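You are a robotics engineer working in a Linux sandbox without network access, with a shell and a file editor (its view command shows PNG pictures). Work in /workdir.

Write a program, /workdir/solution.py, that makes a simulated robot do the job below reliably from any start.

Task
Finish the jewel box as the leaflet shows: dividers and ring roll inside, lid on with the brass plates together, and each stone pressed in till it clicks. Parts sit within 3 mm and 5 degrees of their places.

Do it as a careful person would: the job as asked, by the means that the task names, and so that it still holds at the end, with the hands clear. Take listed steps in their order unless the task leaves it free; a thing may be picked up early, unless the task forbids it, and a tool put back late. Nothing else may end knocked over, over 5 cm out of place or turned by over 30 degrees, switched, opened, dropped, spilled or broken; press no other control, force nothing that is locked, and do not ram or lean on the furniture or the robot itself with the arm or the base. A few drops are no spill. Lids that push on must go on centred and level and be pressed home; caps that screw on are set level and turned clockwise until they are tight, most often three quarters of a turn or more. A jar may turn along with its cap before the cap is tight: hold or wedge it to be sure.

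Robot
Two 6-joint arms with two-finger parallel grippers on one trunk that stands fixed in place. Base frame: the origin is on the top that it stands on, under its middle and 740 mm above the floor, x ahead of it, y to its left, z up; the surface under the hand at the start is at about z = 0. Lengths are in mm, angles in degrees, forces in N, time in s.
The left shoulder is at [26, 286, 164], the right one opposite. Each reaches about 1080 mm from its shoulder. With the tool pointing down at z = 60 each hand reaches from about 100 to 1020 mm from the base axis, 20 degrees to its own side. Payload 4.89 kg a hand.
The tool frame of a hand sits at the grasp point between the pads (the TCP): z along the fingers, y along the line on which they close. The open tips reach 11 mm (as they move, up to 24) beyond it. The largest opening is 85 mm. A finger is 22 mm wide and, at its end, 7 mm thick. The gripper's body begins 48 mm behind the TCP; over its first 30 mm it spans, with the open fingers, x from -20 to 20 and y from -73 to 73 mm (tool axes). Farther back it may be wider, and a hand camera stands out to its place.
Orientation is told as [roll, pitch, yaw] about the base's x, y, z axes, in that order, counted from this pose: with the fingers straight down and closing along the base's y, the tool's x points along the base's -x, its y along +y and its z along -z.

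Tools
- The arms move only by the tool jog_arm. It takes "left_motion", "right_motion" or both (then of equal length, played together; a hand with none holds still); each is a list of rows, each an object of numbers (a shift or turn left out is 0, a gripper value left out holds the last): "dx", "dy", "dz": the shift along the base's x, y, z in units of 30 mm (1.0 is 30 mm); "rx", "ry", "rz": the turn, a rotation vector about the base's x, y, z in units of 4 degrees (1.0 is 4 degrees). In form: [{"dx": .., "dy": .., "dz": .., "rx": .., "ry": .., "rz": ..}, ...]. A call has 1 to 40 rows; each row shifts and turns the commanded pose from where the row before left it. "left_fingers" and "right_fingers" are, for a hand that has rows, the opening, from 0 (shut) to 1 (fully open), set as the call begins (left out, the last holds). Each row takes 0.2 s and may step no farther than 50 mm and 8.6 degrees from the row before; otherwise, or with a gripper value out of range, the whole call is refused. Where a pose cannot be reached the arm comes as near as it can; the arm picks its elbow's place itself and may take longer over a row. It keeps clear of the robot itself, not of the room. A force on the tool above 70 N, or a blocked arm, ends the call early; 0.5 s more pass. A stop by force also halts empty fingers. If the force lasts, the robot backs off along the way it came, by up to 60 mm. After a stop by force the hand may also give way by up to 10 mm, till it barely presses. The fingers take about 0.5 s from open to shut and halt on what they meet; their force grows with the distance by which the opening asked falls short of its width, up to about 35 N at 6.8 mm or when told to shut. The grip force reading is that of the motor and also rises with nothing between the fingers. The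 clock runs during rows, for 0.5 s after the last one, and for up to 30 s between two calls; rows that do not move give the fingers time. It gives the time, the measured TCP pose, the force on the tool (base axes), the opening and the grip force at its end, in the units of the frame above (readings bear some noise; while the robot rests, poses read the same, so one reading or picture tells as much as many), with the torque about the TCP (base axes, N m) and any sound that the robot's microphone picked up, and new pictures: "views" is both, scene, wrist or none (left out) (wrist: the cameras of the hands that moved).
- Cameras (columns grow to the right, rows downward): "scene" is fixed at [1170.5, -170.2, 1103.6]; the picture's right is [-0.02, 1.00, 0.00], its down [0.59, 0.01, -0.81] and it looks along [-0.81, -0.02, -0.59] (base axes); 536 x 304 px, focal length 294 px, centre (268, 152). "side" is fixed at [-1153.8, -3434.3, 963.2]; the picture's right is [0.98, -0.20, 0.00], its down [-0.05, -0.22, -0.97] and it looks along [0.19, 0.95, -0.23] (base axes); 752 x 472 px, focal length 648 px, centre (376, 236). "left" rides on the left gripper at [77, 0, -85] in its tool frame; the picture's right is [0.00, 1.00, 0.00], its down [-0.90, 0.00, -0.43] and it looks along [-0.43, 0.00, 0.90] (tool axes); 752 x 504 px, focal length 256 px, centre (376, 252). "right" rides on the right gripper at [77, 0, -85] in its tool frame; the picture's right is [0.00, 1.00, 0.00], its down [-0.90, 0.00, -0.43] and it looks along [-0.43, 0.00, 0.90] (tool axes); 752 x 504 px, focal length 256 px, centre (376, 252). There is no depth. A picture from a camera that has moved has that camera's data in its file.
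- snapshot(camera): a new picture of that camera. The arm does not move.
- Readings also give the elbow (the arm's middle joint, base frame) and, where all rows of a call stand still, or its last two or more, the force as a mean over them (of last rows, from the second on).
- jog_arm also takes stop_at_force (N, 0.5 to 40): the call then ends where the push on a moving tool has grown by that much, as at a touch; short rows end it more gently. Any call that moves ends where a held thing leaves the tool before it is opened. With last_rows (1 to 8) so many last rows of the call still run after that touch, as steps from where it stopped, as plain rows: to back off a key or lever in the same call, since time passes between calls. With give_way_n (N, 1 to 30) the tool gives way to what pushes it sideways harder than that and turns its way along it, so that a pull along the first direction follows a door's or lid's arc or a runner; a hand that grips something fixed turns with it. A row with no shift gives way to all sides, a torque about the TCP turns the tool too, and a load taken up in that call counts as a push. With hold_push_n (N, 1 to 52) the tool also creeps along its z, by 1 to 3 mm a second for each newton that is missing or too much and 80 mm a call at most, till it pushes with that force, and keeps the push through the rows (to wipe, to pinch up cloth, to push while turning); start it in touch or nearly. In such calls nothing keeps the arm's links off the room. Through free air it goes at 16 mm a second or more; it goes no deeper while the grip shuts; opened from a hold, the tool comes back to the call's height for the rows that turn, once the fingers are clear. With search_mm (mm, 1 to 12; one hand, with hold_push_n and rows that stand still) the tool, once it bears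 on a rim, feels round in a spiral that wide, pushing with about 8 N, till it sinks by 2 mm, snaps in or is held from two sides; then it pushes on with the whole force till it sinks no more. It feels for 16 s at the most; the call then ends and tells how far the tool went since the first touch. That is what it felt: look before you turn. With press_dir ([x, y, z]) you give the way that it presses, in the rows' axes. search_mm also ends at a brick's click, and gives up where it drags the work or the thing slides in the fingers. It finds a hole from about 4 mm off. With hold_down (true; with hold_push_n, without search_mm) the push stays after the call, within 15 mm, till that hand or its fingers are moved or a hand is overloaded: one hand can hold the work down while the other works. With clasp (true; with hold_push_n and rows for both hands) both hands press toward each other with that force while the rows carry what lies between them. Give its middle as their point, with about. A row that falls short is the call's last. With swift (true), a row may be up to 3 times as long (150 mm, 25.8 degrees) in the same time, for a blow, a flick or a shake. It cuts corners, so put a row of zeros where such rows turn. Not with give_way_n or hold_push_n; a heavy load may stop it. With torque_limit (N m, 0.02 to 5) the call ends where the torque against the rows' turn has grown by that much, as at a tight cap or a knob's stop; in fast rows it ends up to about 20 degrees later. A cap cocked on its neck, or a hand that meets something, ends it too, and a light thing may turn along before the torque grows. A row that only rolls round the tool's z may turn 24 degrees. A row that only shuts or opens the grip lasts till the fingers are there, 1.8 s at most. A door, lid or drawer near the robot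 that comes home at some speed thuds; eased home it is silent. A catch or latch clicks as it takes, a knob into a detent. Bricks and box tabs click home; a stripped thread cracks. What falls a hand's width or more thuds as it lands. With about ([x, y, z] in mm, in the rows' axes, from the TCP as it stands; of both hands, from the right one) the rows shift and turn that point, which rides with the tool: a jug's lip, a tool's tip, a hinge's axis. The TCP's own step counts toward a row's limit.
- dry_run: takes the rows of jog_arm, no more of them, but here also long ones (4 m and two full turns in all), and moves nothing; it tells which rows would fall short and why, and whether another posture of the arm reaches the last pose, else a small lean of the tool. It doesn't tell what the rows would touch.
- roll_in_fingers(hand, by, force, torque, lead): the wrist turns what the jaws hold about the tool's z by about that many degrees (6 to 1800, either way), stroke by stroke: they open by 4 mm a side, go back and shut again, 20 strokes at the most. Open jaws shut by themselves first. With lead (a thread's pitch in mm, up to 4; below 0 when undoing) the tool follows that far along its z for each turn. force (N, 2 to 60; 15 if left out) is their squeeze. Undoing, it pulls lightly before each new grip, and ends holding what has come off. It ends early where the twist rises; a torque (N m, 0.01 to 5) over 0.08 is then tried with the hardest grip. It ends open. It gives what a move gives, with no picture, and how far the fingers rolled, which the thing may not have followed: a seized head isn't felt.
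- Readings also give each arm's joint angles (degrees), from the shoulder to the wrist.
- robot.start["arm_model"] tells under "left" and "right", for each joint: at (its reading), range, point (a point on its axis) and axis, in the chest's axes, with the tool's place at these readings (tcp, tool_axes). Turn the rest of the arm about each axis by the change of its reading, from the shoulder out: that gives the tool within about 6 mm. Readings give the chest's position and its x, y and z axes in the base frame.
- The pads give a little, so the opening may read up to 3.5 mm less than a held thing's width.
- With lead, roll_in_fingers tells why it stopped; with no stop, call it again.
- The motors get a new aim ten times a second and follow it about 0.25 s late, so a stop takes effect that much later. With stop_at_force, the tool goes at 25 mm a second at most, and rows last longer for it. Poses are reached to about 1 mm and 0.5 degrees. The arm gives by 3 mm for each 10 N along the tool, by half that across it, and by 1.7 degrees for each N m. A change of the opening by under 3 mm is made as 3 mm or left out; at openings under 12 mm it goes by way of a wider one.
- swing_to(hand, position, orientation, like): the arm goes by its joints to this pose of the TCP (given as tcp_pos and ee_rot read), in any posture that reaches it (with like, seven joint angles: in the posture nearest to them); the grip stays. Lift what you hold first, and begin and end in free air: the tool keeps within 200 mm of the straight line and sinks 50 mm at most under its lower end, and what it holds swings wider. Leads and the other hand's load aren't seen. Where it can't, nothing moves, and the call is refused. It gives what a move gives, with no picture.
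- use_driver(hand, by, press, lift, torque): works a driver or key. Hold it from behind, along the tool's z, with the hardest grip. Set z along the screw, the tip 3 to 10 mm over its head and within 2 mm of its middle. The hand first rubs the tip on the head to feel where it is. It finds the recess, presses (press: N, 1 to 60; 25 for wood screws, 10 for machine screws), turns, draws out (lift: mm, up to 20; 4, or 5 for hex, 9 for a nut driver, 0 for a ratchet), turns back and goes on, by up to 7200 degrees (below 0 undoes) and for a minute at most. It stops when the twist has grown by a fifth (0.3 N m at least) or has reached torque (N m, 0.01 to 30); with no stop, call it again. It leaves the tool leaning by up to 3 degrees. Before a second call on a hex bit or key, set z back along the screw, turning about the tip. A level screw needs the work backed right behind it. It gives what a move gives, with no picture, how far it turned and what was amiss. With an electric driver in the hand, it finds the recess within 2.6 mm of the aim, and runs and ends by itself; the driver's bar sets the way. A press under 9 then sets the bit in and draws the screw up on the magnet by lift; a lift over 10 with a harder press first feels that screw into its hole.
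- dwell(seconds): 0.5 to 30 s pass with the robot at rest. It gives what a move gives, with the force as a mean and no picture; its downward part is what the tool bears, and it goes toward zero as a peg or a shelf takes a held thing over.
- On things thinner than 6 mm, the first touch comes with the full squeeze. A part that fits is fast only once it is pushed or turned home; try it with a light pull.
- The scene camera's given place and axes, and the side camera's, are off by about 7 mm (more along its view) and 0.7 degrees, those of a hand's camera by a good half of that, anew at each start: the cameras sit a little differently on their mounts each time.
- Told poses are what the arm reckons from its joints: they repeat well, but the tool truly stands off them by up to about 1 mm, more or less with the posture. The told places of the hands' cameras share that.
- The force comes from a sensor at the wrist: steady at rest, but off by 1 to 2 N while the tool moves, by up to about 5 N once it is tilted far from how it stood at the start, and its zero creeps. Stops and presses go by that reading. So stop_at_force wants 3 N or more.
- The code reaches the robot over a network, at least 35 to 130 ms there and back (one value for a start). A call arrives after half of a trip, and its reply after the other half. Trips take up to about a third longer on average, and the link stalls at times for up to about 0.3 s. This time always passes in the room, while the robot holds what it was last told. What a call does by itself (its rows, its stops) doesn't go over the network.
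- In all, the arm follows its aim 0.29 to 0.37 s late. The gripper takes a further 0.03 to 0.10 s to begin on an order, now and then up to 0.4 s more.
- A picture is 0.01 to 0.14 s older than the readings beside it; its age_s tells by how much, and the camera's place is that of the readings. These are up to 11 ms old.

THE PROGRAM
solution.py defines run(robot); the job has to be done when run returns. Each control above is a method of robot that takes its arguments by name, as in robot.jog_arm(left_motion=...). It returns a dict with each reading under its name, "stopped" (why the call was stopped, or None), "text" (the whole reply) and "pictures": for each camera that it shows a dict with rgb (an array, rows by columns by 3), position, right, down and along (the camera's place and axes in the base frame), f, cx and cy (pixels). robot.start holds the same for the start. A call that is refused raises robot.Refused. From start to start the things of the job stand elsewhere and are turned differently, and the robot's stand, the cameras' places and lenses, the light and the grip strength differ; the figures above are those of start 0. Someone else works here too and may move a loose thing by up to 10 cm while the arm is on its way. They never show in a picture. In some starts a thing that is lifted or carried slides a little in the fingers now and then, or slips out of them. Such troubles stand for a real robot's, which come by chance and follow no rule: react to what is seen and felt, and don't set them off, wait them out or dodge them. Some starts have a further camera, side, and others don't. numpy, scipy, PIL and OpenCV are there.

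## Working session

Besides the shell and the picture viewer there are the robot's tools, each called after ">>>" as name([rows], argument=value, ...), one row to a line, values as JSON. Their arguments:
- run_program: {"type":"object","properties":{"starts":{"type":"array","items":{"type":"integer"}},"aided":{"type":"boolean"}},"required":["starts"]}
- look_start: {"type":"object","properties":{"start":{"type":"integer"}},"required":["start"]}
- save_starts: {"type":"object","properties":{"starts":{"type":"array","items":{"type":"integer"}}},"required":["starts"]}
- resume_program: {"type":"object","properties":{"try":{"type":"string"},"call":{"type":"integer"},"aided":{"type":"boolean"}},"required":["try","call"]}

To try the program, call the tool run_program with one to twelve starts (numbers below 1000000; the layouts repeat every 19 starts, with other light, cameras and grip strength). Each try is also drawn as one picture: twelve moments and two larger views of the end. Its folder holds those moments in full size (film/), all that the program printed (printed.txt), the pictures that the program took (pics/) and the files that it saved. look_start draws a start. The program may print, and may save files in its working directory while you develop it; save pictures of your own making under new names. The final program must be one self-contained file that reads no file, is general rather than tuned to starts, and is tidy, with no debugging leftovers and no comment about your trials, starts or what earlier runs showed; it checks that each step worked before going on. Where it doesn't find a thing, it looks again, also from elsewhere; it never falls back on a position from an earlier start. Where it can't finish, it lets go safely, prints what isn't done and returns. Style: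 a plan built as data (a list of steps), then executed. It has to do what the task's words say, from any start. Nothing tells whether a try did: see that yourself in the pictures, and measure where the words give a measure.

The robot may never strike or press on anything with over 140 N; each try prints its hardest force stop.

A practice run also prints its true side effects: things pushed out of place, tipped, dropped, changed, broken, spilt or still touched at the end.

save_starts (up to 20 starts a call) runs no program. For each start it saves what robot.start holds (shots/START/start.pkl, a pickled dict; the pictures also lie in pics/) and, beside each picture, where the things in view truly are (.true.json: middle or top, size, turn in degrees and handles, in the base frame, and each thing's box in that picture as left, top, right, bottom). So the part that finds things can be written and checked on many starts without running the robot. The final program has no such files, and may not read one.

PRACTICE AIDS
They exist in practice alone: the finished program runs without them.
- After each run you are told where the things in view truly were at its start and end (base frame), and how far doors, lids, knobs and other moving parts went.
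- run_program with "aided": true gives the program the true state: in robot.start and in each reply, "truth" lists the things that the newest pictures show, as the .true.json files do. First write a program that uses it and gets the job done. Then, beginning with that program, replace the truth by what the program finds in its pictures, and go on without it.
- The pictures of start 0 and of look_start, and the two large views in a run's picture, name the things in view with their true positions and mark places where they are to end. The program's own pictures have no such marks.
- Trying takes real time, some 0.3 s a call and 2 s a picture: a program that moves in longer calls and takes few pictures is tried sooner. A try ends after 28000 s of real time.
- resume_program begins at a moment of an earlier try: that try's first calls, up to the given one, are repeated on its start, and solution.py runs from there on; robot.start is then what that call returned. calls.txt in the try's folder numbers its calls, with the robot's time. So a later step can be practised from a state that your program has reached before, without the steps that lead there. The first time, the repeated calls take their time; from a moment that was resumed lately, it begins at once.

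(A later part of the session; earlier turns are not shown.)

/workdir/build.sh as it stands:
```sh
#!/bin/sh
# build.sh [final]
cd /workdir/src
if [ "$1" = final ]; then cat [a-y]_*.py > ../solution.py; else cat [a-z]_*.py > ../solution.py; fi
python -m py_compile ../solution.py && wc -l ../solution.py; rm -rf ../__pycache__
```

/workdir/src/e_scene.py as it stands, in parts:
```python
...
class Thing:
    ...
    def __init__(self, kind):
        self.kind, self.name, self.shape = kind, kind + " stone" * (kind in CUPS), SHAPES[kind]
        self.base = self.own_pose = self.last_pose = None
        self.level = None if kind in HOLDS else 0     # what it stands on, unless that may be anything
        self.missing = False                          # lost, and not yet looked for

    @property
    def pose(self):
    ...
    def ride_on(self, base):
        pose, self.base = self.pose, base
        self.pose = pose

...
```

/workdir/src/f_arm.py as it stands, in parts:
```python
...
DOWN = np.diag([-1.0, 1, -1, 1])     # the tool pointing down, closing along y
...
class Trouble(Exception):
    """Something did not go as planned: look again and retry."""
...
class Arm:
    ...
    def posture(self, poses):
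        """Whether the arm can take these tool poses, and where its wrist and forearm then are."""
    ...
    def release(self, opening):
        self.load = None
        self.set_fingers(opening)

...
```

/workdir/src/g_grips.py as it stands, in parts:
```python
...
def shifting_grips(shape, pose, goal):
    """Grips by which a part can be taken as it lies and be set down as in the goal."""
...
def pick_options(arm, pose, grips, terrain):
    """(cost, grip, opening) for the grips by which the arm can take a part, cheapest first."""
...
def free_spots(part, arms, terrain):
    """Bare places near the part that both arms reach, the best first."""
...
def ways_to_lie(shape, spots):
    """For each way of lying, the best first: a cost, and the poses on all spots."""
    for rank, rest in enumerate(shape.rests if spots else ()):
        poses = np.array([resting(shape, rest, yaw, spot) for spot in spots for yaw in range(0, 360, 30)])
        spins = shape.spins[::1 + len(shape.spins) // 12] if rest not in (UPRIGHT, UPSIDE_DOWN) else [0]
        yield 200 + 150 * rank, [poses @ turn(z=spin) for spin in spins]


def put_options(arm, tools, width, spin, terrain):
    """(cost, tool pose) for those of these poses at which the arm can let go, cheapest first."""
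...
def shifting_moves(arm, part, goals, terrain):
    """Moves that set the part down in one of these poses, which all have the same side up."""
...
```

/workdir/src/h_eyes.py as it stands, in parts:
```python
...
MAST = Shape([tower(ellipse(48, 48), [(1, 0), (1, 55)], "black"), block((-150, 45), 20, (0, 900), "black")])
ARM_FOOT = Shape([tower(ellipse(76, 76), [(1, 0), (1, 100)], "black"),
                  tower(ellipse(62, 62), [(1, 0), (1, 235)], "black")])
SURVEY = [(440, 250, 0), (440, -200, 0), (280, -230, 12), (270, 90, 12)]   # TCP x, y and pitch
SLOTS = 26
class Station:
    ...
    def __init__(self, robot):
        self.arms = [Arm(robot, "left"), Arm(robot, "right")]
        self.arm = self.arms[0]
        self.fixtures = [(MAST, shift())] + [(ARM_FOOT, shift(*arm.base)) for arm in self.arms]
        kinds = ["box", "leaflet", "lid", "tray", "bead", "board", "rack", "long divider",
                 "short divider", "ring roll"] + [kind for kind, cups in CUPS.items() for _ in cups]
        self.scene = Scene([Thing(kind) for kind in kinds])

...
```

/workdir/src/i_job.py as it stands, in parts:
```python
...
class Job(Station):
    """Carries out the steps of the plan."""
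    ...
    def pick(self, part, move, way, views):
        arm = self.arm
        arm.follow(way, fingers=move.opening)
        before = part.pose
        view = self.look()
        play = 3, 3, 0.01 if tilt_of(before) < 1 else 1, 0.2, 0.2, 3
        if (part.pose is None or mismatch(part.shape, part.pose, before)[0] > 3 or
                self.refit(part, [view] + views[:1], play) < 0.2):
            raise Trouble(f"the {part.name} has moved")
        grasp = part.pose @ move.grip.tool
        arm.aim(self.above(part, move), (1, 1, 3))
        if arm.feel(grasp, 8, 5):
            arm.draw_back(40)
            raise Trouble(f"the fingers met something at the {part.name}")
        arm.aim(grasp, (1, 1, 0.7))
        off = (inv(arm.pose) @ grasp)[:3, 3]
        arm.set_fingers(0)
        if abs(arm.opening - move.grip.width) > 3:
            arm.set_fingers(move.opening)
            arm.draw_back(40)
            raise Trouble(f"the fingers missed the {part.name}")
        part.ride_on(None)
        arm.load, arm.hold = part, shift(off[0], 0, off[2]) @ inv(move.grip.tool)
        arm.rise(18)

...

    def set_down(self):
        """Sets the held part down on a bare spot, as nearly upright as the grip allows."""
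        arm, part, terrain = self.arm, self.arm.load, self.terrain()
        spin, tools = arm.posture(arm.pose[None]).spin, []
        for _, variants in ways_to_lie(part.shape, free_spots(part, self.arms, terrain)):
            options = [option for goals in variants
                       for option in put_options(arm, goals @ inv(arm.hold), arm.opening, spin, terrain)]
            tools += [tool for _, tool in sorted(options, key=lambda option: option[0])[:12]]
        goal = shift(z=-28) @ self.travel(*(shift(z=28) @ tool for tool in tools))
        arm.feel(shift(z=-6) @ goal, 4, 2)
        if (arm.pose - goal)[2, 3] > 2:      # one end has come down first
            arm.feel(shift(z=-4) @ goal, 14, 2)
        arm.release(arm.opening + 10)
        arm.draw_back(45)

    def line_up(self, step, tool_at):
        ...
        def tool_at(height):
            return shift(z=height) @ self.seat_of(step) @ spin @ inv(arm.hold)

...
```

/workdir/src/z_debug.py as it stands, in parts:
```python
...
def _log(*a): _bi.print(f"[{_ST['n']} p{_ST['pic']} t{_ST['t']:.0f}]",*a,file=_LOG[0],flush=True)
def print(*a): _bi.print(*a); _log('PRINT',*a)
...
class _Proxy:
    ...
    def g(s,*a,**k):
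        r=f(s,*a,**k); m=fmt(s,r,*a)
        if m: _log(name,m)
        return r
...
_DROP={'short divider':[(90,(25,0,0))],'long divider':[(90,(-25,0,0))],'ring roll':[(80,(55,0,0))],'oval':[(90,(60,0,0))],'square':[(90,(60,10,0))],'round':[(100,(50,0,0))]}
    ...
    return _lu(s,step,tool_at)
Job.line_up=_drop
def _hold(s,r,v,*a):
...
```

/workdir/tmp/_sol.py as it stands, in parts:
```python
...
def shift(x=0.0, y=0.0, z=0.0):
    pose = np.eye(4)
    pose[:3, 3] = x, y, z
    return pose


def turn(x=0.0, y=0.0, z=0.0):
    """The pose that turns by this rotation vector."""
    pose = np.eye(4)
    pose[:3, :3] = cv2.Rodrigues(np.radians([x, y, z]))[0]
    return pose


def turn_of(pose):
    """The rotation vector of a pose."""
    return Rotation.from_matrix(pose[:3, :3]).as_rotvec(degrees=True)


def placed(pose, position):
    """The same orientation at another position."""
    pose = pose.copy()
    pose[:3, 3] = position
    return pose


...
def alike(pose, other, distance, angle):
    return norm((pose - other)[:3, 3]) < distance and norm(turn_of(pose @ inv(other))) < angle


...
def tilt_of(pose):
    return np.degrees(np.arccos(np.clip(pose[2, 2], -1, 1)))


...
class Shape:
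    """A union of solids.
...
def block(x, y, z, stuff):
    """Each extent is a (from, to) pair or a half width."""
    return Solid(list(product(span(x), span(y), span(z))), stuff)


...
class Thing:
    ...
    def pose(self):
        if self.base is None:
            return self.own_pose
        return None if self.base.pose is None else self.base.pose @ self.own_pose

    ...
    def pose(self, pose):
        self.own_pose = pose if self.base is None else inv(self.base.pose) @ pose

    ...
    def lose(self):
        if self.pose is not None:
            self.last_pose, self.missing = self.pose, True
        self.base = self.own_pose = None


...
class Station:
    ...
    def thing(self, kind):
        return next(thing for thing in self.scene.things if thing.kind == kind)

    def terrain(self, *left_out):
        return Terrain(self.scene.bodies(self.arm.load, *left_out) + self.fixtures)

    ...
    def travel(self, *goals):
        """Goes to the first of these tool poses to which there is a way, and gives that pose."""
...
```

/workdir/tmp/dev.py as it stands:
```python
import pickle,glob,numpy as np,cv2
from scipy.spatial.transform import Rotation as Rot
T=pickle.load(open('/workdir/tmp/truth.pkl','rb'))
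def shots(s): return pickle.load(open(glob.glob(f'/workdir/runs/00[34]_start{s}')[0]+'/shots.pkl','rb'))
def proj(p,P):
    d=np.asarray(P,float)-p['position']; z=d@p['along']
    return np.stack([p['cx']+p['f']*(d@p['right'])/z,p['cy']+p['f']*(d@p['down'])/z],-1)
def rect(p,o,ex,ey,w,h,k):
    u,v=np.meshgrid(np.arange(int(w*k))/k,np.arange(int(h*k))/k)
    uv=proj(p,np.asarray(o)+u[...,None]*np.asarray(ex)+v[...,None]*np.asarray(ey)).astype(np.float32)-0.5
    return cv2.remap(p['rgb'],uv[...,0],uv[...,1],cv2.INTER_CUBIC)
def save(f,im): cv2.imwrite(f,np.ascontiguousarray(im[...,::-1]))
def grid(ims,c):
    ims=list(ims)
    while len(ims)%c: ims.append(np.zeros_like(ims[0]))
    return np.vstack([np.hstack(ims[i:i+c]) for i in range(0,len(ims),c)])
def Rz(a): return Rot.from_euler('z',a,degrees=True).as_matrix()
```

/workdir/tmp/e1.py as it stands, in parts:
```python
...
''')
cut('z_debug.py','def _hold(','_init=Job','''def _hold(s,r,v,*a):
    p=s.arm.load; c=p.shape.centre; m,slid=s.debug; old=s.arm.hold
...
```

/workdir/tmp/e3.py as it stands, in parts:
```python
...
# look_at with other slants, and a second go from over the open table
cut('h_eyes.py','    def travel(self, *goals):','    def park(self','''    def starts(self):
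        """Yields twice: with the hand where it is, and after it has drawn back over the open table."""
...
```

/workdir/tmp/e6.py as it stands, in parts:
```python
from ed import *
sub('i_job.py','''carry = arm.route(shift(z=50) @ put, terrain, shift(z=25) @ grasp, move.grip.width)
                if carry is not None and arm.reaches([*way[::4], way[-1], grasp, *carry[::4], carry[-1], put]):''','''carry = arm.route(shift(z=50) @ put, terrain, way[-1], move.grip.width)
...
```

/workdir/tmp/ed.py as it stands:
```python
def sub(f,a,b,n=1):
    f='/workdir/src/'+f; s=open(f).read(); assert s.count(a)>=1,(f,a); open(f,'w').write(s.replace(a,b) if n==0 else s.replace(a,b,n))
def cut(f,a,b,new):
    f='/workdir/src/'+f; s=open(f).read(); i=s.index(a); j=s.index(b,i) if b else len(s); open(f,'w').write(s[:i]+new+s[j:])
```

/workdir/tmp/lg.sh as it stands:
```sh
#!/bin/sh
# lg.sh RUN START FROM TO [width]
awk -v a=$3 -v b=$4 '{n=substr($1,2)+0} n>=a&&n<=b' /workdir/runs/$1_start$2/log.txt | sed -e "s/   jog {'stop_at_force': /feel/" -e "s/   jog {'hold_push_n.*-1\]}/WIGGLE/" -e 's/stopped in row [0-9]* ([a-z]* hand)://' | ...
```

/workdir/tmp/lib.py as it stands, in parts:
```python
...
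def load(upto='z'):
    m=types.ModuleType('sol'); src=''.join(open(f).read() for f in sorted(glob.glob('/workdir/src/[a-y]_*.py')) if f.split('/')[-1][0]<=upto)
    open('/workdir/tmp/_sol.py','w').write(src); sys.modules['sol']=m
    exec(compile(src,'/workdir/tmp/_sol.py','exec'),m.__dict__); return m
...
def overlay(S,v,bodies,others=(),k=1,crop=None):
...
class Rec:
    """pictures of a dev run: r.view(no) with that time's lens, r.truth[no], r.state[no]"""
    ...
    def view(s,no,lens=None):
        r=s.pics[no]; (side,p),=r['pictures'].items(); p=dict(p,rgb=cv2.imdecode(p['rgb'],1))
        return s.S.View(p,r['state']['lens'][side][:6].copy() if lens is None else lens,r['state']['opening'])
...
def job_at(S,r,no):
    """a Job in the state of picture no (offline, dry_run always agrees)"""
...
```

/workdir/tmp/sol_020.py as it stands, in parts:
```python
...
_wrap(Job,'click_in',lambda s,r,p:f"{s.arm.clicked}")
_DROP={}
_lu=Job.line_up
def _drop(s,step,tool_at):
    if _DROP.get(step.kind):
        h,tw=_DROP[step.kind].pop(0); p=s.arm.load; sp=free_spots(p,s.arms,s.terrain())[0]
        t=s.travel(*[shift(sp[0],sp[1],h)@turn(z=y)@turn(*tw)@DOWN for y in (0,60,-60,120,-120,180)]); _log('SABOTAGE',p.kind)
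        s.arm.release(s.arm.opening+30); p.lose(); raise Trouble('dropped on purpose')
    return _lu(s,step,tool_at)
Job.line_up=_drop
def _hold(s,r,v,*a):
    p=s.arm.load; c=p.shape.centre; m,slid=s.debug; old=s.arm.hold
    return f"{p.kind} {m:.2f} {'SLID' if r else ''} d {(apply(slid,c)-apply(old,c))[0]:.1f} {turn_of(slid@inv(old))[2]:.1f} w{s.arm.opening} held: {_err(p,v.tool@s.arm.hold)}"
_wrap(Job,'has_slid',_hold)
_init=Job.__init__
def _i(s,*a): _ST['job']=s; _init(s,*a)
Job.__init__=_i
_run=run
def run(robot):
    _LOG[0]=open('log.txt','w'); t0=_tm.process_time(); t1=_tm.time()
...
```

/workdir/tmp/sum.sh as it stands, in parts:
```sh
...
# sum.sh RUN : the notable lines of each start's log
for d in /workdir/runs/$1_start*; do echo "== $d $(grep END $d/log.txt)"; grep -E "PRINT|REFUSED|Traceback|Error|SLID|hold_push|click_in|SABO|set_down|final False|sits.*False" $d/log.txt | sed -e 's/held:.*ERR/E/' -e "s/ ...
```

```bash
cd /workdir/tmp; grep -E "SABO|settle|choose_move|set_down" ../runs/021_start16/log.txt | cut -c1-140 | sed -n 5,32p; cat > t_x.py <<'EOF'
from lib import *
S=load(); r=Rec(S,(21,0)); n=0; last=None
for name,kw,rep in r.rec:
    if isinstance(rep,dict):
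        n+=1
        for t in rep.get('truth',[]):
            if t['name']=='leaflet' and t['centre'][1]<-400 and t['centre']!=last: last=t['centre']; print(n,name,rep.get('t'),t['centre'],t['yaw'])
            elif t['name']=='leaflet' and t['centre'][1]<-400 and 'no' in rep: print('  seen',n,end='')
EOF
python t_x.py
```

```text
[27 p8 t44] settle box v8 [  0.72 915.81] [247.4, 65.4, 21.0] y-92.6 T0.0 ERR [0.4, 0.4, 0.0] y0.4 trueT0
[27 p8 t44] settle lid v4 [   0.35 1657.13] [380.6, -317.8, 23.0] y83.0 T0.0 ERR [0.6, 1.2, -0.0] y0.0 trueT0
[27 p8 t44] settle board v4 [0.62  inf] [224.6, -237.9, 3.0] y89.9 T0.0 ERR [1.6, 2.1, 0.0] y-0.1 trueT0
[27 p8 t44] settle rack v4 [0.72  inf] [385.3, 165.9, 6.0] y98.6 T0.0 ERR [0.3, 0.9, 0.0] y-0.4 trueT0
[32 p9 t54] choose_move short divider left cost 5 final True open 24 tooltilt 0
[41 p10 t71] SABOTAGE short divider
[48 p12 t78] settle short divider v1 [  0.92 658.78] [356.7, 371.3, 3.0] y-1.8 T90.0 ERR [-0.3, 1.3, -0.0] y0.2 trueT90
[51 p13 t81] settle short divider v2 [  0.91 891.02] [356.7, 371.5, 3.0] y-2.1 T90.0 ERR [-0.3, 1.5, 0.0] y-0.1 trueT90
[53 p13 t81] choose_move short divider left cost 446 final False open 43 tooltilt 15
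[69 p14 t117] set_down tooltilt 75
[72 p15 t121] settle short divider v1 [0.93 0.98] [357.0, 330.3, 46.5] y93.1 T90.0 ERR [0.0, 0.3, 0.5] y-86.9 trueT90
[75 p16 t129] settle short divider v2 [ 0.82 46.43] [355.9, 330.3, 46.5] y73.6 T90.0 ERR [-1.1, 0.3, 0.5] y73.6 trueT90
[78 p17 t133] settle short divider v3 [  0.61 178.67] [356.9, 330.2, 46.5] y-119.4 T90.0 ERR [-0.1, 0.2, 0.5] y60.6 trueT90
[80 p17 t133] choose_move short divider left cost 358 final False open 24 tooltilt 15
[94 p18 t158] set_down tooltilt 15
[97 p19 t160] settle short divider v1 [0.91 2.29] [355.3, 330.4, 46.5] y80.1 T90.0 ERR [0.3, 0.4, 0.5] y-9.9 trueT90
[100 p20 t166] settle short divider v2 [ 0.8  42.04] [355.2, 330.3, 46.5] y-67.1 T90.0 ERR [0.2, 0.3, 0.5] y22.9 trueT90
[103 p21 t170] settle short divider v3 [  0.62 127.36] [355.1, 330.5, 46.5] y118.7 T90.0 ERR [0.1, 0.5, 0.5] y28.7 trueT90
[105 p21 t170] choose_move short divider left cost 358 final False open 24 tooltilt 15
[116 p22 t191] set_down tooltilt 15
[119 p23 t195] settle short divider v1 [0.94 0.3 ] [354.3, 330.5, 46.5] y-51.1 T90.0 ERR [0.3, 0.5, 0.5] y-51.1 trueT90
[122 p24 t198] settle short divider v2 [  0.72 128.8 ] [354.5, 330.9, 46.5] y140.4 T90.0 ERR [0.5, 0.9, 0.5] y-39.6 trueT90
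[124 p24 t198] choose_move short divider left cost 357 final False open 24 tooltilt 15
[135 p25 t218] set_down tooltilt 15
[138 p26 t222] settle short divider v1 [0.91 2.63] [354.8, 328.5, 46.5] y89.6 T90.0 ERR [-0.2, -1.5, 0.5] y-0.4 trueT90
[141 p27 t226] settle short divider v2 [ 0.75 47.16] [354.7, 330.7, 46.5] y-106.9 T90.0 ERR [-0.3, 0.7, 0.5] y-16.9 trueT90
[144 p28 t229] settle short divider v3 [  0.59 213.97] [354.9, 330.7, 46.5] y111.7 T90.0 ERR [-0.1, 0.7, 0.5] y21.7 trueT90
[146 p28 t229] choose_move short divider left cost 357 final False open 24 tooltilt 15
1 dry_run None [617.0, -790.0, 133.0] -90.0
130 jog_arm 206.5 [622.0, -791.0, 133.0] -92.0
132 jog_arm 210.5 [624.0, -789.0, 133.0] -92.0
  seen 133  seen 153
```

```bash
cd /workdir/tmp; ./lg.sh 021 0 100 140 170 | grep -v dry; cat > t_x.py <<'EOF'
from lib import *
S=load(); r=Rec(S,(21,0)); n=0; last=None
for name,kw,rep in r.rec:
    if isinstance(rep,dict):
        n+=1
        if 112<=n<=133 and name=='jog_arm': 
            h='left' if 'left_motion' in kw else 'right'
            print(n,rep['t'],h,len(kw[h+'_motion']),rep[h+'_tcp_pos'],rep[h+'_ee_rot'],rep[h+'_elbow'],[t['centre'] for t in rep.get('truth',[]) if t['name']=='leaflet'])
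EOF
python t_x.py
```

```text
[109 p21 t171] settle box v4 [   0.78 1276.93] [364.3, 87.9, 21.0] y-159.9 T0.0 ERR [-0.7, 0.9, -0.0] y0.1 trueT0
[109 p21 t171] calibrate right [ 3.89 -0.33  4.33 -0.05  0.24  0.  ] [364.3, 87.9, 21.0] y-159.9 T0.0 ERR [-0.7, 0.9, -0.0] y0.1 trueT0
[112 p22 t176] settle short divider v1 [  0.93 689.69] [293.8, 226.0, 3.0] y-0.4 T90.0 ERR [-1.2, 1.0, 0.0] y-0.4 trueT90
[115 p23 t178] settle short divider v2 [   0.92 1037.41] [293.9, 226.2, 3.0] y-0.4 T90.0 ERR [-1.1, 1.2, 0.0] y-0.4 trueT90
[117 p23 t178] choose_move short divider right cost 452 final False open 43 tooltilt 15
[119 p24 t182] refit short divider 0.82 [294.0, 226.0, 3.8] y-0.3 T90.0 ERR [-1.0, 1.0, 0.8] y-0.3 trueT90
[120 p24 t186] feel8} [285.2, 226.9, 30.2] F [-1.0, 0.4, 0.6] w 43.2   
[128 p24 t203] feel4} [551.0, -340.5, 54.7] F [2.1, -2.9, 0.8] w 25.0  TOUCH  
[130 p24 t206] set_down tooltilt 75
[133 p25 t210] settle short divider v1 [0.89 3.06] [551.6, -314.4, 46.5] y-15.8 T90.0 ERR [0.6, 1.6, 0.5] y74.2 trueT90
[136 p26 t215] settle short divider v2 [  0.32 113.91] [551.4, -314.4, 46.5] y147.9 T90.0 ERR [0.4, 1.6, 0.5] y57.9 trueT90
[138 p26 t215] choose_move short divider right cost 238 final False open 24 tooltilt 30
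[140 p27 t219] refit short divider 0.83 [551.7, -314.7, 46.3] y-82.1 T90.0 ERR [0.7, 1.3, 0.3] y7.9 trueT90
114 178.2 right 6 [294.4, 195.2, 89.6] [-0.2, -28.5, 90.1] [166.0, -279.0, 551.1] [[611.0, 0.0, 133.0]]
118 182.5 right 14 [274.2, 226.5, 73.8] [0.0, -15.1, -0.4] [150.0, -207.9, 520.9] [[611.0, 0.0, 133.0]]
120 185.7 right 11 [285.2, 226.9, 30.2] [0.0, -15.1, -0.4] [164.1, -188.0, 504.0] [[611.0, 0.0, 133.0]]
121 187.0 right 3 [286.5, 225.7, 28.9] [-0.1, -14.6, -0.4] [164.9, -188.2, 503.9] [[611.0, 0.0, 133.0]]
122 188.3 right 3 [285.5, 226.6, 29.7] [0.0, -15.1, 0.1] [164.0, -187.9, 504.9] [[611.0, 0.0, 133.0]]
123 189.7 right 3 [285.2, 225.8, 28.8] [0.0, -15.1, -0.4] [164.0, -187.9, 504.9] [[611.0, 0.0, 133.0]]
124 191.2 right 3 [285.2, 225.8, 29.0] [0.0, -15.1, -0.4] [164.0, -187.9, 504.9] [[611.0, 0.0, 133.0]]
125 192.5 right 3 [285.3, 225.7, 47.1] [0.0, -15.1, -0.4] [160.2, -196.1, 511.0] [[611.0, 0.0, 133.0]]
127 199.4 right 30 [549.0, -340.3, 82.7] [-1.0, 75.1, -91.3] [233.1, -523.0, 538.0] [[611.0, 0.0, 133.0]]
128 203.4 right 18 [551.0, -340.5, 54.7] [0.5, 75.2, -89.5] [252.8, -534.8, 525.3] [[611.0, 0.0, 133.0]]
129 204.9 right 3 [550.9, -340.5, 54.7] [0.6, 75.2, -89.5] [252.8, -534.8, 525.3] [[611.0, 0.0, 133.0]]
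130 206.5 right 4 [549.9, -383.3, 66.3] [0.5, 75.2, -89.5] [244.1, -548.1, 524.9] [[611.0, 0.0, 133.0], [622.0, -791.0, 133.0]]
132 210.5 right 15 [617.7, -353.8, 147.3] [-0.1, -0.1, -29.7] [160.8, -424.9, 577.0] [[611.0, 0.0, 133.0], [624.0, -789.0, 133.0]]
```

View /workdir/runs/021_start0/film.png

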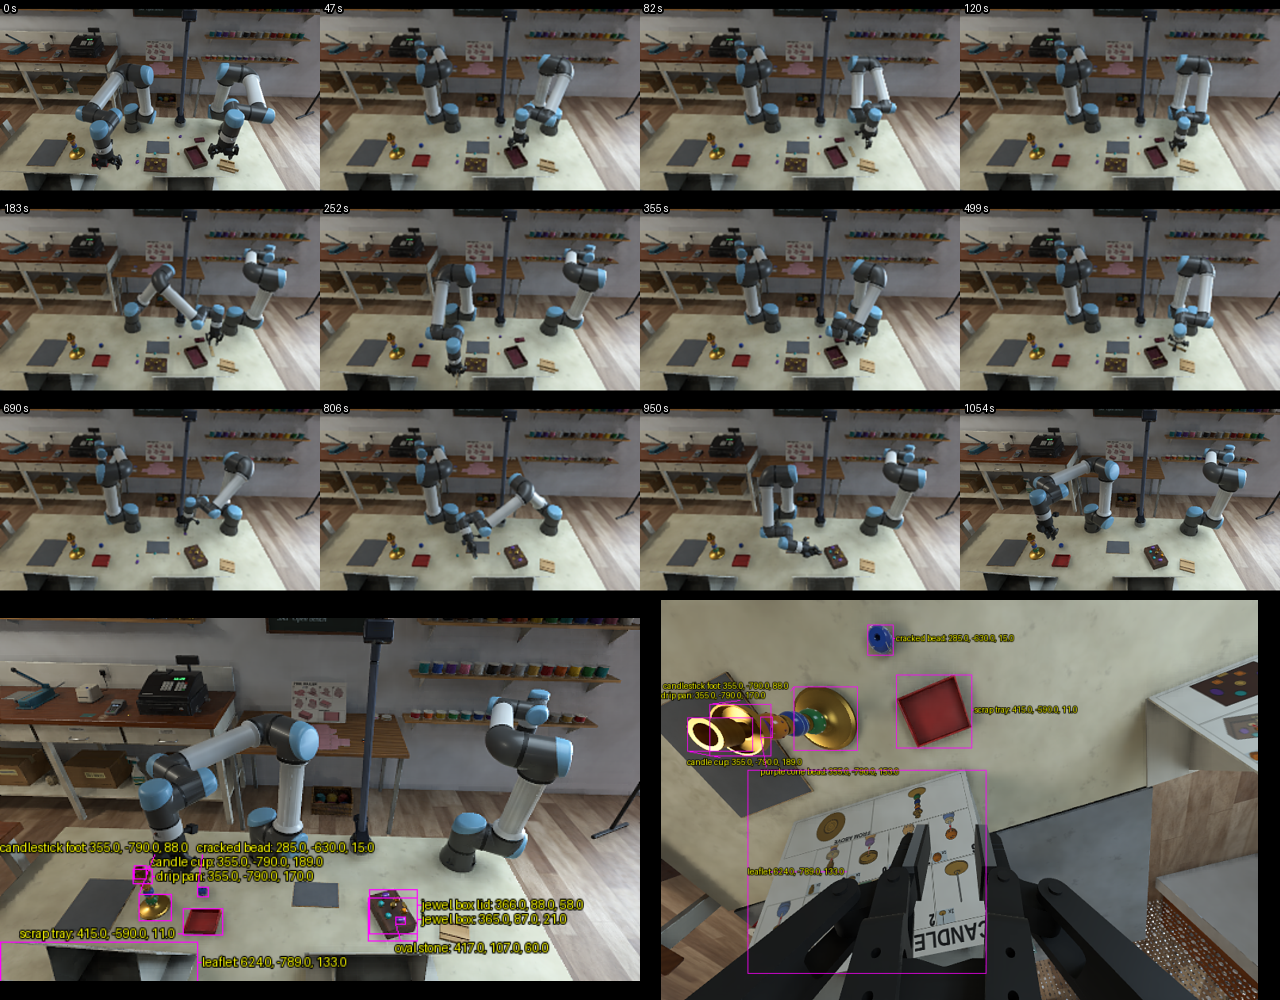

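```bash
cd /workdir/tmp; cat > t_x.py <<'EOF'
from lib import *
S=load(); r=Rec(S,(21,16)); ims=[]
j=job_at(S,r,18); part=j.thing('short divider'); print(part.pose.round(2))
for no in (15,16,17,18):
    v=r.view(no); ims.append(overlay(S,v,[part.body],k=2,crop=90))
save('a.png',np.hstack(ims))
ter=j.terrain(part); spots=S.free_spots(part,j.arms,ter); print(spots)
for det,variants in S.ways_to_lie(part.shape,spots):
    for goals in variants:
        gr=S.shifting_grips(part.shape,part.pose,goals[0]); po=S.pick_options(j.arm,part.pose,gr,ter)
        mv=S.shifting_moves(j.arm,part,goals,ter)
        print(det,len(gr),len(po),len(mv),[round(m.cost) for m in sorted(mv,key=lambda m:m.cost)[:3]])
EOF
OMP_NUM_THREADS=1 python t_x.py; ./lg.sh 021 16 78 96 150
```

```text
[[-0.0000e+00 -1.0000e-02 -1.0000e+00  3.6944e+02]
 [-0.0000e+00 -1.0000e+00  1.0000e-02  3.3013e+02]
 [-1.0000e+00  0.0000e+00  0.0000e+00  4.6500e+01]
 [ 0.0000e+00  0.0000e+00  0.0000e+00  1.0000e+00]]
[array([355., 330.,   0.]), array([430., 330.,   0.]), array([490., 330.,   0.]), array([520., 270.,   0.]), array([550., 330.,   0.]), array([310., 285.,   0.])]
200 10 2 0 []
350 44 30 90 [8, 8, 9]
350 0 0 0 []
500 0 0 0 []
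500 44 30 90 [5, 7, 8]
650 2 1 3 [72, 75, 75]
650 2 1 3 [79, 82, 84]
800 2 1 3 [77, 79, 82]
800 2 1 3 [75, 76, 77]
950 10 5 9 [39, 40, 40]
[78 p17 t133] settle short divider v3 [  0.61 178.67] [356.9, 330.2, 46.5] y-119.4 T90.0 ERR [-0.1, 0.2, 0.5] y60.6 trueT90
[80 p17 t133] choose_move short divider left cost 358 final False open 24 tooltilt 15
[82 p18 t138] refit short divider 0.77 [357.0, 330.4, 46.5] y-135.3 T90.0 ERR [-0.0, 0.4, 0.5] y44.7 trueT90
[87 p18 t146] feel8} [357.8, 329.9, 60.2] F [0.0, 0.1, 0.4] w 24.0   
[92 p18 t155] feel4} [356.1, 330.4, 60.2] F [0.0, -0.3, 1.3] w 6.0  TOUCH  
[94 p18 t158] set_down tooltilt 15
```

View /workdir/tmp/a.png

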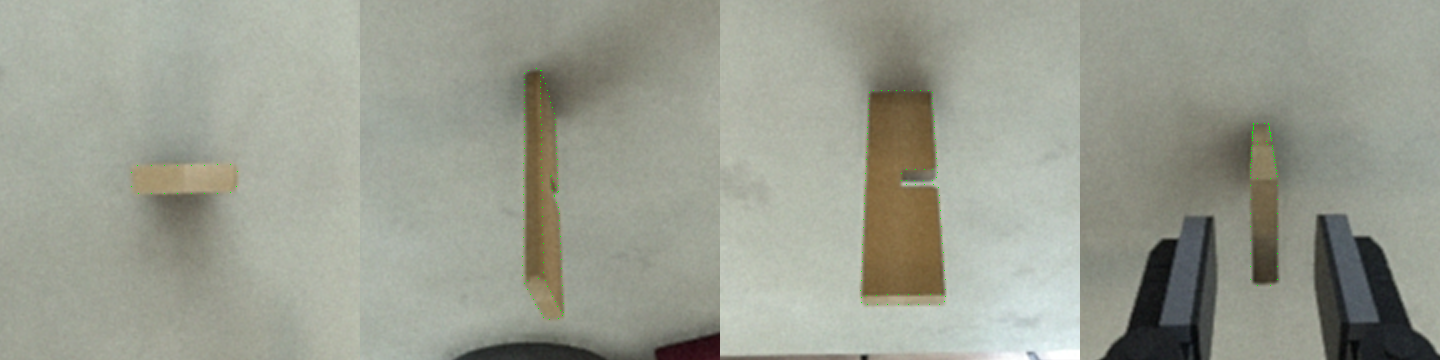

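```bash
cd /workdir/tmp; cat > e7.py <<'EOF'
from ed import *
sub('h_eyes.py','''SURVEY = [''','''NEXT_PLACE = Shape([block((170, 800), (-740, -620), (0, 270), "black"),     # someone else's work
                    block((460, 800), (-620, -480), (0, 270), "black")])
SURVEY = [''')
sub('h_eyes.py','''        self.fixtures = [(MAST, shift())] + [(ARM_FOOT, shift(*arm.base)) for arm in self.arms]
''','''        self.fixtures = [(MAST, shift()), (NEXT_PLACE, shift()),
                         *[(ARM_FOOT, shift(*arm.base)) for arm in self.arms]]
''')
sub('e_scene.py','''        self.missing = False                          # lost, and not yet looked for
''','''        self.missing = False                          # lost, and not yet looked for
        self.taken_from = []                          # the poses in which it has been picked up
''')
sub('i_job.py','''        part.ride_on(None)
        arm.load, arm.hold =''','''        part.ride_on(None)
        part.taken_from.append(part.pose)
        arm.load, arm.hold =''')
cut('i_job.py','    def set_down(self):','        goal = shift(z=-28)','''    def set_down(self):
        """Sets the held part down on a bare spot: upright if the grip allows, else facing a new way."""
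        arm, part, terrain = self.arm, self.arm.load, self.terrain()
        spin, tools = arm.posture(arm.pose[None]).spin, []

        def cost(option):
            pose = option[1] @ arm.hold
            repeats = sum(alike(pose, earlier, np.inf, 80) for earlier in part.taken_from)
            return option[0] + 100 * repeats * (tilt_of(pose) > 45)

        for _, variants in ways_to_lie(part.shape, free_spots(part, self.arms, terrain)):
            options = [option for goals in variants
                       for option in put_options(arm, goals @ inv(arm.hold), arm.opening, spin, terrain)]
            tools += [tool for _, tool in sorted(options, key=cost)[:12]]
''')
EOF
python e7.py; cd ..; ./build.sh; cd tmp; for s in 0 3; do grep -E "SABO|PRINT|choose_move|set_down|perform" ../runs/021_start$s/log.txt | sed -e 's/final //' -e 's/tooltilt/T/' -e 's/choose_move/mv/' -e 's/^\[[0-9]* p[0-9]* //' | tr '\n' ';' | sed -e 's/==========;/\n/g' | cut -c1-900; done
```

```text
1988 ../solution.py
t49] mv short divider left cost 6 True open 24 T 1;t74] SABOTAGE short divider;t76] PRINT short divider: dropped on purpose;t84] mv short divider left cost 432 False open 43 T 15;t102] PRINT short divider: the fingers missed the short divider;t108] mv short divider left cost 685 False open 43 T 0;t136] set_down T 0;t178] mv short divider right cost 452 False open 43 T 15;t206] set_down T 75;t215] mv short divider right cost 238 False open 24 T 30;t240] set_down T 60;t247] mv short divider right cost 4 True open 24 T 0;t284] perform short divider True 
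t290] mv long divider right cost 22 True open 24 T 0;t305] SABOTAGE long divider;t306] PRINT long divider: dropped on purpose;t337] mv long divider left cost 454 False open 43 T 15;t362] set_down T 75;t395] PRINT long divider: the long divider is out of reach;t418] mv long divider left cost 455 False open 43 T 15;t451] set_down T 75;t463] mv long divider left cost 246 False open 24 T 60;t489] set_down T 30;t499] mv long divider left cost 25 True open 24 T 0;t542] perform long divider True 
t548] mv ring roll left cost 5 True open 54 T 0;t552] PRINT ring roll: the ring roll has moved;t557] mv ring roll left cost 4 True open 54 T 0;t575] SABOTAGE ring roll;t577] PRINT ring roll: dropped on purpose;t585] mv ring roll left cost 6 True open 54 T 0;t608] perform ring roll True 
t610] mv lid left cost 4 True open 38 T 0;t651] perform lid True 
t656] mv oval left cost 2 True open 40 T 0;t674] SABOTAGE oval;t675] PRINT oval: dropped on purpose;t685] mv oval left cost 1 True open 40 T 0;t713] perform oval True 
t719] mv oval left cost 7 True open 40 T 0;t752] perform oval True 
t758] mv round left cost 232 False open 38 T 25;t781] set_down T 0;t785] mv round left cost 14 True open 39 T 0;t806] SABOTAGE round;t808] PRINT round: dropped on purpose;t817] mv round left cost 286 False open 38 T 45;t842] set_down T 45;t847] mv round left cost 14 True open 39 T 0;t882] perform round True 
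t905] mv round right cost 14 True open 39 T 0;t929] perform round True 
t934] mv square right cost 14 True open 37 T 0;t950] SABOTAGE square;t952] PRINT square: dropped on purpose;t961] mv square right cost 490 False open 27 T 60;t984] set_down T 60;t990] mv square right cost 15 True open 37 T 0;t1016] perform square True 
t1021] mv square right cost 16 True open 37 T 0;t1048] perform square True 
t1054] PRINT The box is finished.;
t56] mv short divider left cost 6 True open 24 T 0;t76] SABOTAGE short divider;t77] PRINT short divider: dropped on purpose;t86] mv short divider left cost 427 False open 43 T 15;t91] PRINT short divider: the short divider has moved;t98] mv short divider left cost 430 False open 43 T 15;t132] set_down T 75;t139] mv short divider left cost 243 False open 24 T 60;t166] set_down T 30;t173] mv short divider left cost 0 True open 24 T 0;t205] perform short divider True 
t211] mv long divider left cost 20 True open 24 T 0;t231] SABOTAGE long divider;t232] PRINT long divider: dropped on purpose;t241] mv long divider left cost 444 False open 43 T 15;t267] set_down T 75;t274] mv long divider left cost 240 False open 24 T 60;t301] set_down T 30;t307] mv long divider left cost 17 True open 24 T 0;t342] perform long divider True 
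t348] mv ring roll left cost 17 True open 54 T 0;t364] SABOTAGE ring roll;t365] PRINT ring roll: dropped on purpose;t375] mv ring roll left cost 13 True open 54 T 0;t406] perform ring roll True 
t410] mv lid left cost 1 True open 38 T 0;t450] perform lid True 
t495] mv oval right cost 233 False open 40 T 15;t527] set_down T 15;t532] mv oval right cost 7 True open 40 T 0;t552] SABOTAGE oval;t554] PRINT oval: dropped on purpose;t563] mv oval right cost 386 False open 50 T 60;t597] set_down T 30;t603] mv oval right cost 259 False open 50 T 60;t632] set_down T 30;t637] mv oval right cost 7 True open 40 T 0;t669] perform oval True 
t675] mv oval right cost 6 True open 40 T 0;t700] perform oval True 
t726] mv round left cost 23 True open 39 T 0;t742] SABOTAGE round;t744] PRINT round: dropped on purpose;t753] mv round left cost 23 True open 39 T 0;t780] perform round True 
t793] mv round left cost 238 False open 38 T 30;t818] set_down T 30;t824] mv round left cost 14 True open 39 T 0;t864] perform round True 
t870] mv square left cost 15 True open 37 T 0;t886] SABOTAGE square;t888] PRINT square: dropped on purpose;t897] mv square left cost 406 False open 37 T 15;t922] set_down T 15;t927] mv square left cost 265 False open 37 T 30;t955] set_down T 60;t962] mv square left cost 16 True open 37 T 0;t989] perform square True 
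t995] mv square left cost 16 True open 37 T 0;t1031] perform square True 
t1036] PRINT The box is finished.;
```

```bash
cd /workdir/runs; grep -h -E "slipped|slid|missed|moved|not where" 0*/printed.txt | sed -e 's/^[a-z ]*: //' | sort | uniq -c | sort -rn; ls -d 01[3-9]* 02* | wc -l; grep -l -E "slipped|slid" 0*/printed.txt | tr '\n' ' '
```

```text
     20 the fingers missed the oval stone
      4 the fingers missed the lid
      3 the square stone slipped out of the fingers
      3 the ring roll has moved
      3 the oval stone slipped out of the fingers
      3 the lid slipped out of the fingers
      3 the lid is not where it was
      3 the lid has slid in the fingers
      2 the oval stone has moved
      1 the square stone is not where it was
      1 the short divider has moved
      1 the round stone slipped out of the fingers
      1 the round stone is not where it was
      1 the ring roll slipped out of the fingers
      1 the ring roll is not where it was
      1 the long divider slipped out of the fingers
      1 the lid has moved
      1 the fingers missed the short divider
39
011_start4/printed.txt 012_start4/printed.txt 013_start4/printed.txt 015_start1/printed.txt 015_start4/printed.txt 016_start2/printed.txt 017_start14/printed.txt 017_start15/printed.txt 018_start14/printed.txt 020_start101/printed.txt 020_start103/printed.txt 
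```

```bash
cd /workdir/tmp; cat > e8.py <<'EOF'
from ed import *
cut('z_debug.py','_DROP=','Job.line_up=_drop','''_DROP={}
_OVER=0; _RNG=[None]; _DONE=set()
_lu=Job.line_up
def _drop(s,step,tool_at):
    p=s.arm.load
    if _OVER and step.kind not in _DONE and step.kind in _OVER:
        _DONE.add(step.kind); g=_RNG[0]=_RNG[0] or np.random.default_rng(int(abs(s.thing('box').pose[0,3]*7+s.thing('box').pose[1,3]))//20)
        goals=[]
        for _ in range(8):
            d=g.normal(size=2)*_OVER[step.kind]; t=tool_at(max(step.entry+18,45)+g.uniform(0,15)); goals.append(placed(turn(z=g.normal()*_OVER[step.kind]*.8)@t,t[:3,3]+[*d,0]))
        t=s.travel(*goals); _log('SABOTAGE',p.kind,(t-tool_at(0))[:3,3].round(),turn_of(t@inv(tool_at(0))).round())
        s.arm.release(s.arm.opening+30); p.lose(); raise Trouble('dropped on purpose')
    if _DROP.get(step.kind):
        h,tw=_DROP[step.kind].pop(0); sp=free_spots(p,s.arms,s.terrain())[0]
        t=s.travel(*[shift(sp[0],sp[1],h)@turn(z=y)@turn(*tw)@DOWN for y in (0,60,-60,120,-120,180)]); _log('SABOTAGE',p.kind)
        s.arm.release(s.arm.opening+30); p.lose(); raise Trouble('dropped on purpose')
    return _lu(s,step,tool_at)
''')
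EOF
python e8.py; cd ..; sed -i "s/^_OVER=[^;]*;/_OVER={'short divider':15,'long divider':15,'ring roll':15,'lid':25,'oval':15,'round':15,'square':15};/" src/z_debug.py; ./build.sh
```

```text
1997 ../solution.py
```

>>> run_program(starts=[0,3,6,7], aided=true)

```text
start 0: the program ran to its end; ended at 569 s after 426 calls; force stops 0; side effects: none; picture: runs/022_start0/film.png
truly, at the start (base frame, mm): jewel box middle [365.0, 87.0, 21.0], turned -160.0 degrees; short divider middle [394.0, 314.0, 17.0], turned -106.0 degrees; long divider middle [444.0, 300.0, 17.0], turned -106.0 degrees; ring roll middle [194.0, 144.0, 12.0], turned 101.0 degrees; jewel box lid middle [435.0, -199.0, 23.0], turned -92.0 degrees; oval stone middle [413.0, -333.0, 8.0], turned -126.0 degrees; leaflet middle [611.0, 0.0, 133.0], turned -88.0 degrees; scrap tray middle [415.0, -590.0, 11.0], turned -90.0 degrees; divider rack middle [419.0, 307.0, 6.0], turned -106.0 degrees; leaflet middle [617.0, -790.0, 133.0], turned -90.0 degrees
truly, at the end (base frame, mm): jewel box middle [366.0, 87.0, 21.0], turned -160.0 degrees; short divider middle [387.0, 95.0, 21.0], turned -70.0 degrees; long divider middle [366.0, 88.0, 21.0], turned -160.0 degrees; ring roll middle [359.0, 62.0, 33.0], turned 20.0 degrees; jewel box lid middle [435.0, -199.0, 23.0], turned -92.0 degrees; oval stone middle [159.0, -8.0, 8.0], turned -144.0 degrees; oval stone middle [413.0, -333.0, 8.0], turned -126.0 degrees; round stone middle [339.0, -211.0, 11.0], turned 97.0 degrees; round stone middle [359.0, -338.0, 8.0], turned 150.0 degrees; square stone middle [176.0, -109.0, 7.0], turned -130.0 degrees; candle cup middle [355.0, -790.0, 189.0], turned -90.0 degrees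; drip pan middle [355.0, -790.0, 170.0], turned -90.0 degrees; purple cone bead middle [355.0, -790.0, 153.0], turned -90.0 degrees; scrap tray middle [415.0, -590.0, 11.0], turned -90.0 degrees; leaflet middle [617.0, -790.0, 133.0], turned -90.0 degrees; cracked bead middle [285.0, -630.0, 15.0], turned -90.0 degrees
short divider: dropped on purpose
long divider: dropped on purpose
ring roll: dropped on purpose
ring roll: the ring roll is not where it was
ring roll: the ring roll is not where it was
ring roll: the ring roll is not where it was
ring roll: the ring roll is not where it was
ring roll: the ring roll is not where it was
ring roll: the ring roll is not where it was
ring roll: the ring roll is not where it was
ring roll: the ring roll is not where it was
ring roll: the ring roll is not where it was
ring roll: the ring roll is not where it was
ring roll: the ring roll is not where it was
ring roll: the ring roll is not where it was
ring roll: the ring roll is not where it was
ring roll: the ring roll is not where it was
ring roll: the ring roll is not where it was
ring roll: the ring roll is not where it was
ring roll: the ring roll is not where it was
ring roll: the ring roll is not where it was
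ring roll: the ring roll is not where it was
Not done: ring roll, lid, oval, oval, round, round, square, square

start 3: the program ran to its end; ended at 684 s after 372 calls; force stops 0; side effects: none; picture: runs/022_start3/film.png
truly, at the start (base frame, mm): jewel box middle [195.0, 176.0, 21.0], turned 93.0 degrees; short divider middle [324.0, 39.0, 17.0], turned -104.0 degrees; long divider middle [374.0, 26.0, 17.0], turned -104.0 degrees; ring roll middle [206.0, -17.0, 12.0], turned 32.0 degrees; jewel box lid middle [420.0, -261.0, 23.0], turned 95.0 degrees; oval stone middle [339.0, -80.0, 8.0], turned 14.0 degrees; round stone middle [151.0, -222.0, 8.0], turned -10.0 degrees; square stone middle [449.0, -55.0, 7.0], turned 152.0 degrees; square stone middle [357.0, -144.0, 7.0], turned -53.0 degrees; leaflet middle [605.0, -32.0, 133.0], turned -87.0 degrees; divider rack middle [349.0, 32.0, 6.0], turned -104.0 degrees; scrap tray middle [415.0, -690.0, 11.0], turned -90.0 degrees
truly, at the end (base frame, mm): jewel box middle [195.0, 175.0, 21.0], turned 93.0 degrees; short divider middle [197.0, 153.0, 21.0], turned -177.0 degrees; long divider middle [184.0, 175.0, 42.0], turned 93.0 degrees; ring roll middle [206.0, -17.0, 12.0], turned 32.0 degrees; jewel box lid middle [420.0, -261.0, 23.0], turned 95.0 degrees; oval stone middle [339.0, -80.0, 8.0], turned 14.0 degrees; round stone middle [151.0, -222.0, 8.0], turned -10.0 degrees; square stone middle [449.0, -55.0, 7.0], turned 152.0 degrees; square stone middle [357.0, -144.0, 7.0], turned -53.0 degrees; scrap tray middle [415.0, -690.0, 11.0], turned -90.0 degrees; candle cup middle [355.0, -890.0, 189.0], turned -90.0 degrees; drip pan middle [355.0, -890.0, 170.0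], turned -90.0 degrees; purple cone bead middle [355.0, -890.0, 153.0], turned -90.0 degrees; cracked bead middle [285.0, -730.0, 15.0], turned -90.0 degrees; leaflet middle [617.0, -890.0, 133.0], turned -90.0 degrees
short divider: dropped on purpose
long divider: dropped on purpose
long divider: the long divider is out of reach
long divider: the long divider is out of reach
long divider: the long divider is out of reach
long divider: the long divider is out of reach
long divider: the long divider is out of reach
long divider: the long divider is out of reach
long divider: the long divider is out of reach
long divider: the long divider is out of reach
long divider: the long divider is out of reach
long divider: the long divider is out of reach
long divider: the long divider is out of reach
long divider: the long divider is out of reach
long divider: the long divider is out of reach
long divider: the long divider is out of reach
long divider: the long divider is out of reach
long divider: the long divider is out of reach
long divider: the long divider is out of reach
long divider: the long divider is out of reach
long divider: the long divider is out of reach
Not done: long divider, ring roll, lid, oval, oval, round, round, square, square

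start 6: the program ran to its end; ended at 1047 s after 783 calls; force stops 0; side effects: none; picture: runs/022_start6/film.png
truly, at the start (base frame, mm): jewel box middle [415.0, 44.0, 21.0], turned -82.0 degrees; short divider middle [353.0, 246.0, 17.0], turned -68.0 degrees; long divider middle [401.0, 265.0, 17.0], turned -68.0 degrees; ring roll middle [318.0, 429.0, 12.0], turned 75.0 degrees; jewel box lid middle [449.0, -158.0, 23.0], turned 85.0 degrees; oval stone middle [203.0, 183.0, 8.0], turned -140.0 degrees; oval stone middle [205.0, -68.0, 14.0], turned 67.0 degrees; round stone middle [306.0, 56.0, 8.0], turned -114.0 degrees; square stone middle [309.0, 162.0, 7.0], turned -37.0 degrees; leaflet middle [613.0, 158.0, 133.0], turned -89.0 degrees; divider rack middle [377.0, 255.0, 6.0], turned -68.0 degrees
truly, at the end (base frame, mm): jewel box middle [412.0, 46.0, 21.0], turned -82.0 degrees; short divider middle [409.0, 68.0, 21.0], turned -172.0 degrees; long divider middle [412.0, 46.0, 21.0], turned -82.0 degrees; ring roll middle [437.0, 27.0, 37.0], turned -79.0 degrees; jewel box lid middle [449.0, -158.0, 23.0], turned 85.0 degrees; oval stone middle [203.0, 183.0, 8.0], turned -140.0 degrees; oval stone middle [205.0, -68.0, 14.0], turned 67.0 degrees; round stone middle [125.0, 117.0, 8.0], turned 63.0 degrees; round stone middle [306.0, 56.0, 8.0], turned -114.0 degrees; square stone middle [196.0, -251.0, 13.0], turned -11.0 degrees; square stone middle [309.0, 162.0, 7.0], turned -37.0 degrees
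short divider: dropped on purpose
short divider: the short divider does not go in
long divider: dropped on purpose
long divider: the long divider is not where it was
long divider: the long divider has slid in the fingers
ring roll: dropped on purpose
ring roll: the ring roll or the box is not to be seen
ring roll: the ring roll is not where it was
ring roll: the ring roll or the box is not to be seen
ring roll: the ring roll or the box is not to be seen
ring roll: the ring roll or the box is not to be seen
ring roll: the ring roll or the box is not to be seen
ring roll: the ring roll or the box is not to be seen
ring roll: the ring roll is not where it was
ring roll: the ring roll is not where it was
ring roll: the ring roll is not where it was
ring roll: the ring roll is not where it was
ring roll: the ring roll or the box is not to be seen
ring roll: the ring roll is not where it was
ring roll: the ring roll is not where it was
ring roll: the ring roll is not where it was
ring roll: the ring roll is not where it was
ring roll: the ring roll or the box is not to be seen
ring roll: the ring roll or the box is not to be seen
ring roll: the ring roll or the box is not to be seen
Not done: ring roll, lid, oval, oval, round, round, square, square

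start 7: the program ran to its end; ended at 935 s after 632 calls; force stops 0; side effects: none; picture: runs/022_start7/film.png
truly, at the start (base frame, mm): jewel box middle [195.0, -28.0, 21.0], turned 4.0 degrees; short divider middle [385.0, 218.0, 17.0], turned -94.0 degrees; long divider middle [436.0, 214.0, 17.0], turned -94.0 degrees; ring roll middle [258.0, 228.0, 12.0], turned 105.0 degrees; jewel box lid middle [417.0, -270.0, 23.0], turned -81.0 degrees; oval stone middle [348.0, -130.0, 8.0], turned 1.0 degrees; oval stone middle [282.0, -357.0, 14.0], turned 122.0 degrees; round stone middle [324.0, -42.0, 8.0], turned -9.0 degrees; round stone middle [481.0, 20.0, 8.0], turned -172.0 degrees; leaflet middle [617.0, -20.0, 133.0], turned -90.0 degrees; divider rack middle [410.0, 216.0, 6.0], turned -94.0 degrees; stone board middle [260.0, -270.0, 3.0], turned -90.0 degrees
truly, at the end (base frame, mm): jewel box middle [195.0, -28.0, 21.0], turned 4.0 degrees; short divider middle [173.0, -30.0, 21.0], turned -86.0 degrees; long divider middle [195.0, -29.0, 21.0], turned 4.0 degrees; ring roll middle [220.0, -2.0, 20.0], turned -176.0 degrees; jewel box lid middle [196.0, -29.0, 58.0], turned 4.0 degrees; oval stone middle [251.0, -25.0, 60.0], turned -176.0 degrees; oval stone middle [141.0, -33.0, 60.0], turned -177.0 degrees; round stone middle [221.0, 5.0, 60.0], turned 13.0 degrees; round stone middle [167.0, 1.0, 60.0], turned 163.0 degrees; square stone middle [225.0, -59.0, 59.0], turned 4.0 degrees; candle cup middle [355.0, -840.0, 189.0], turned -90.0 degrees; drip pan middle [355.0, -840.0, 170.0], turned -90.0 degrees; scrap tray middle [415.0, -640.0, 11.0], turned -90.0 degrees; purple cone bead middle [355.0, -840.0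, 153.0], turned -90.0 degrees; leaflet middle [617.0, -840.0, 133.0], turned -90.0 degrees; cracked bead middle [285.0, -680.0, 15.0], turned -90.0 degrees
short divider: dropped on purpose
long divider: dropped on purpose
ring roll: dropped on purpose
lid: dropped on purpose
oval: dropped on purpose
round: dropped on purpose
square: dropped on purpose
The box is finished.
```

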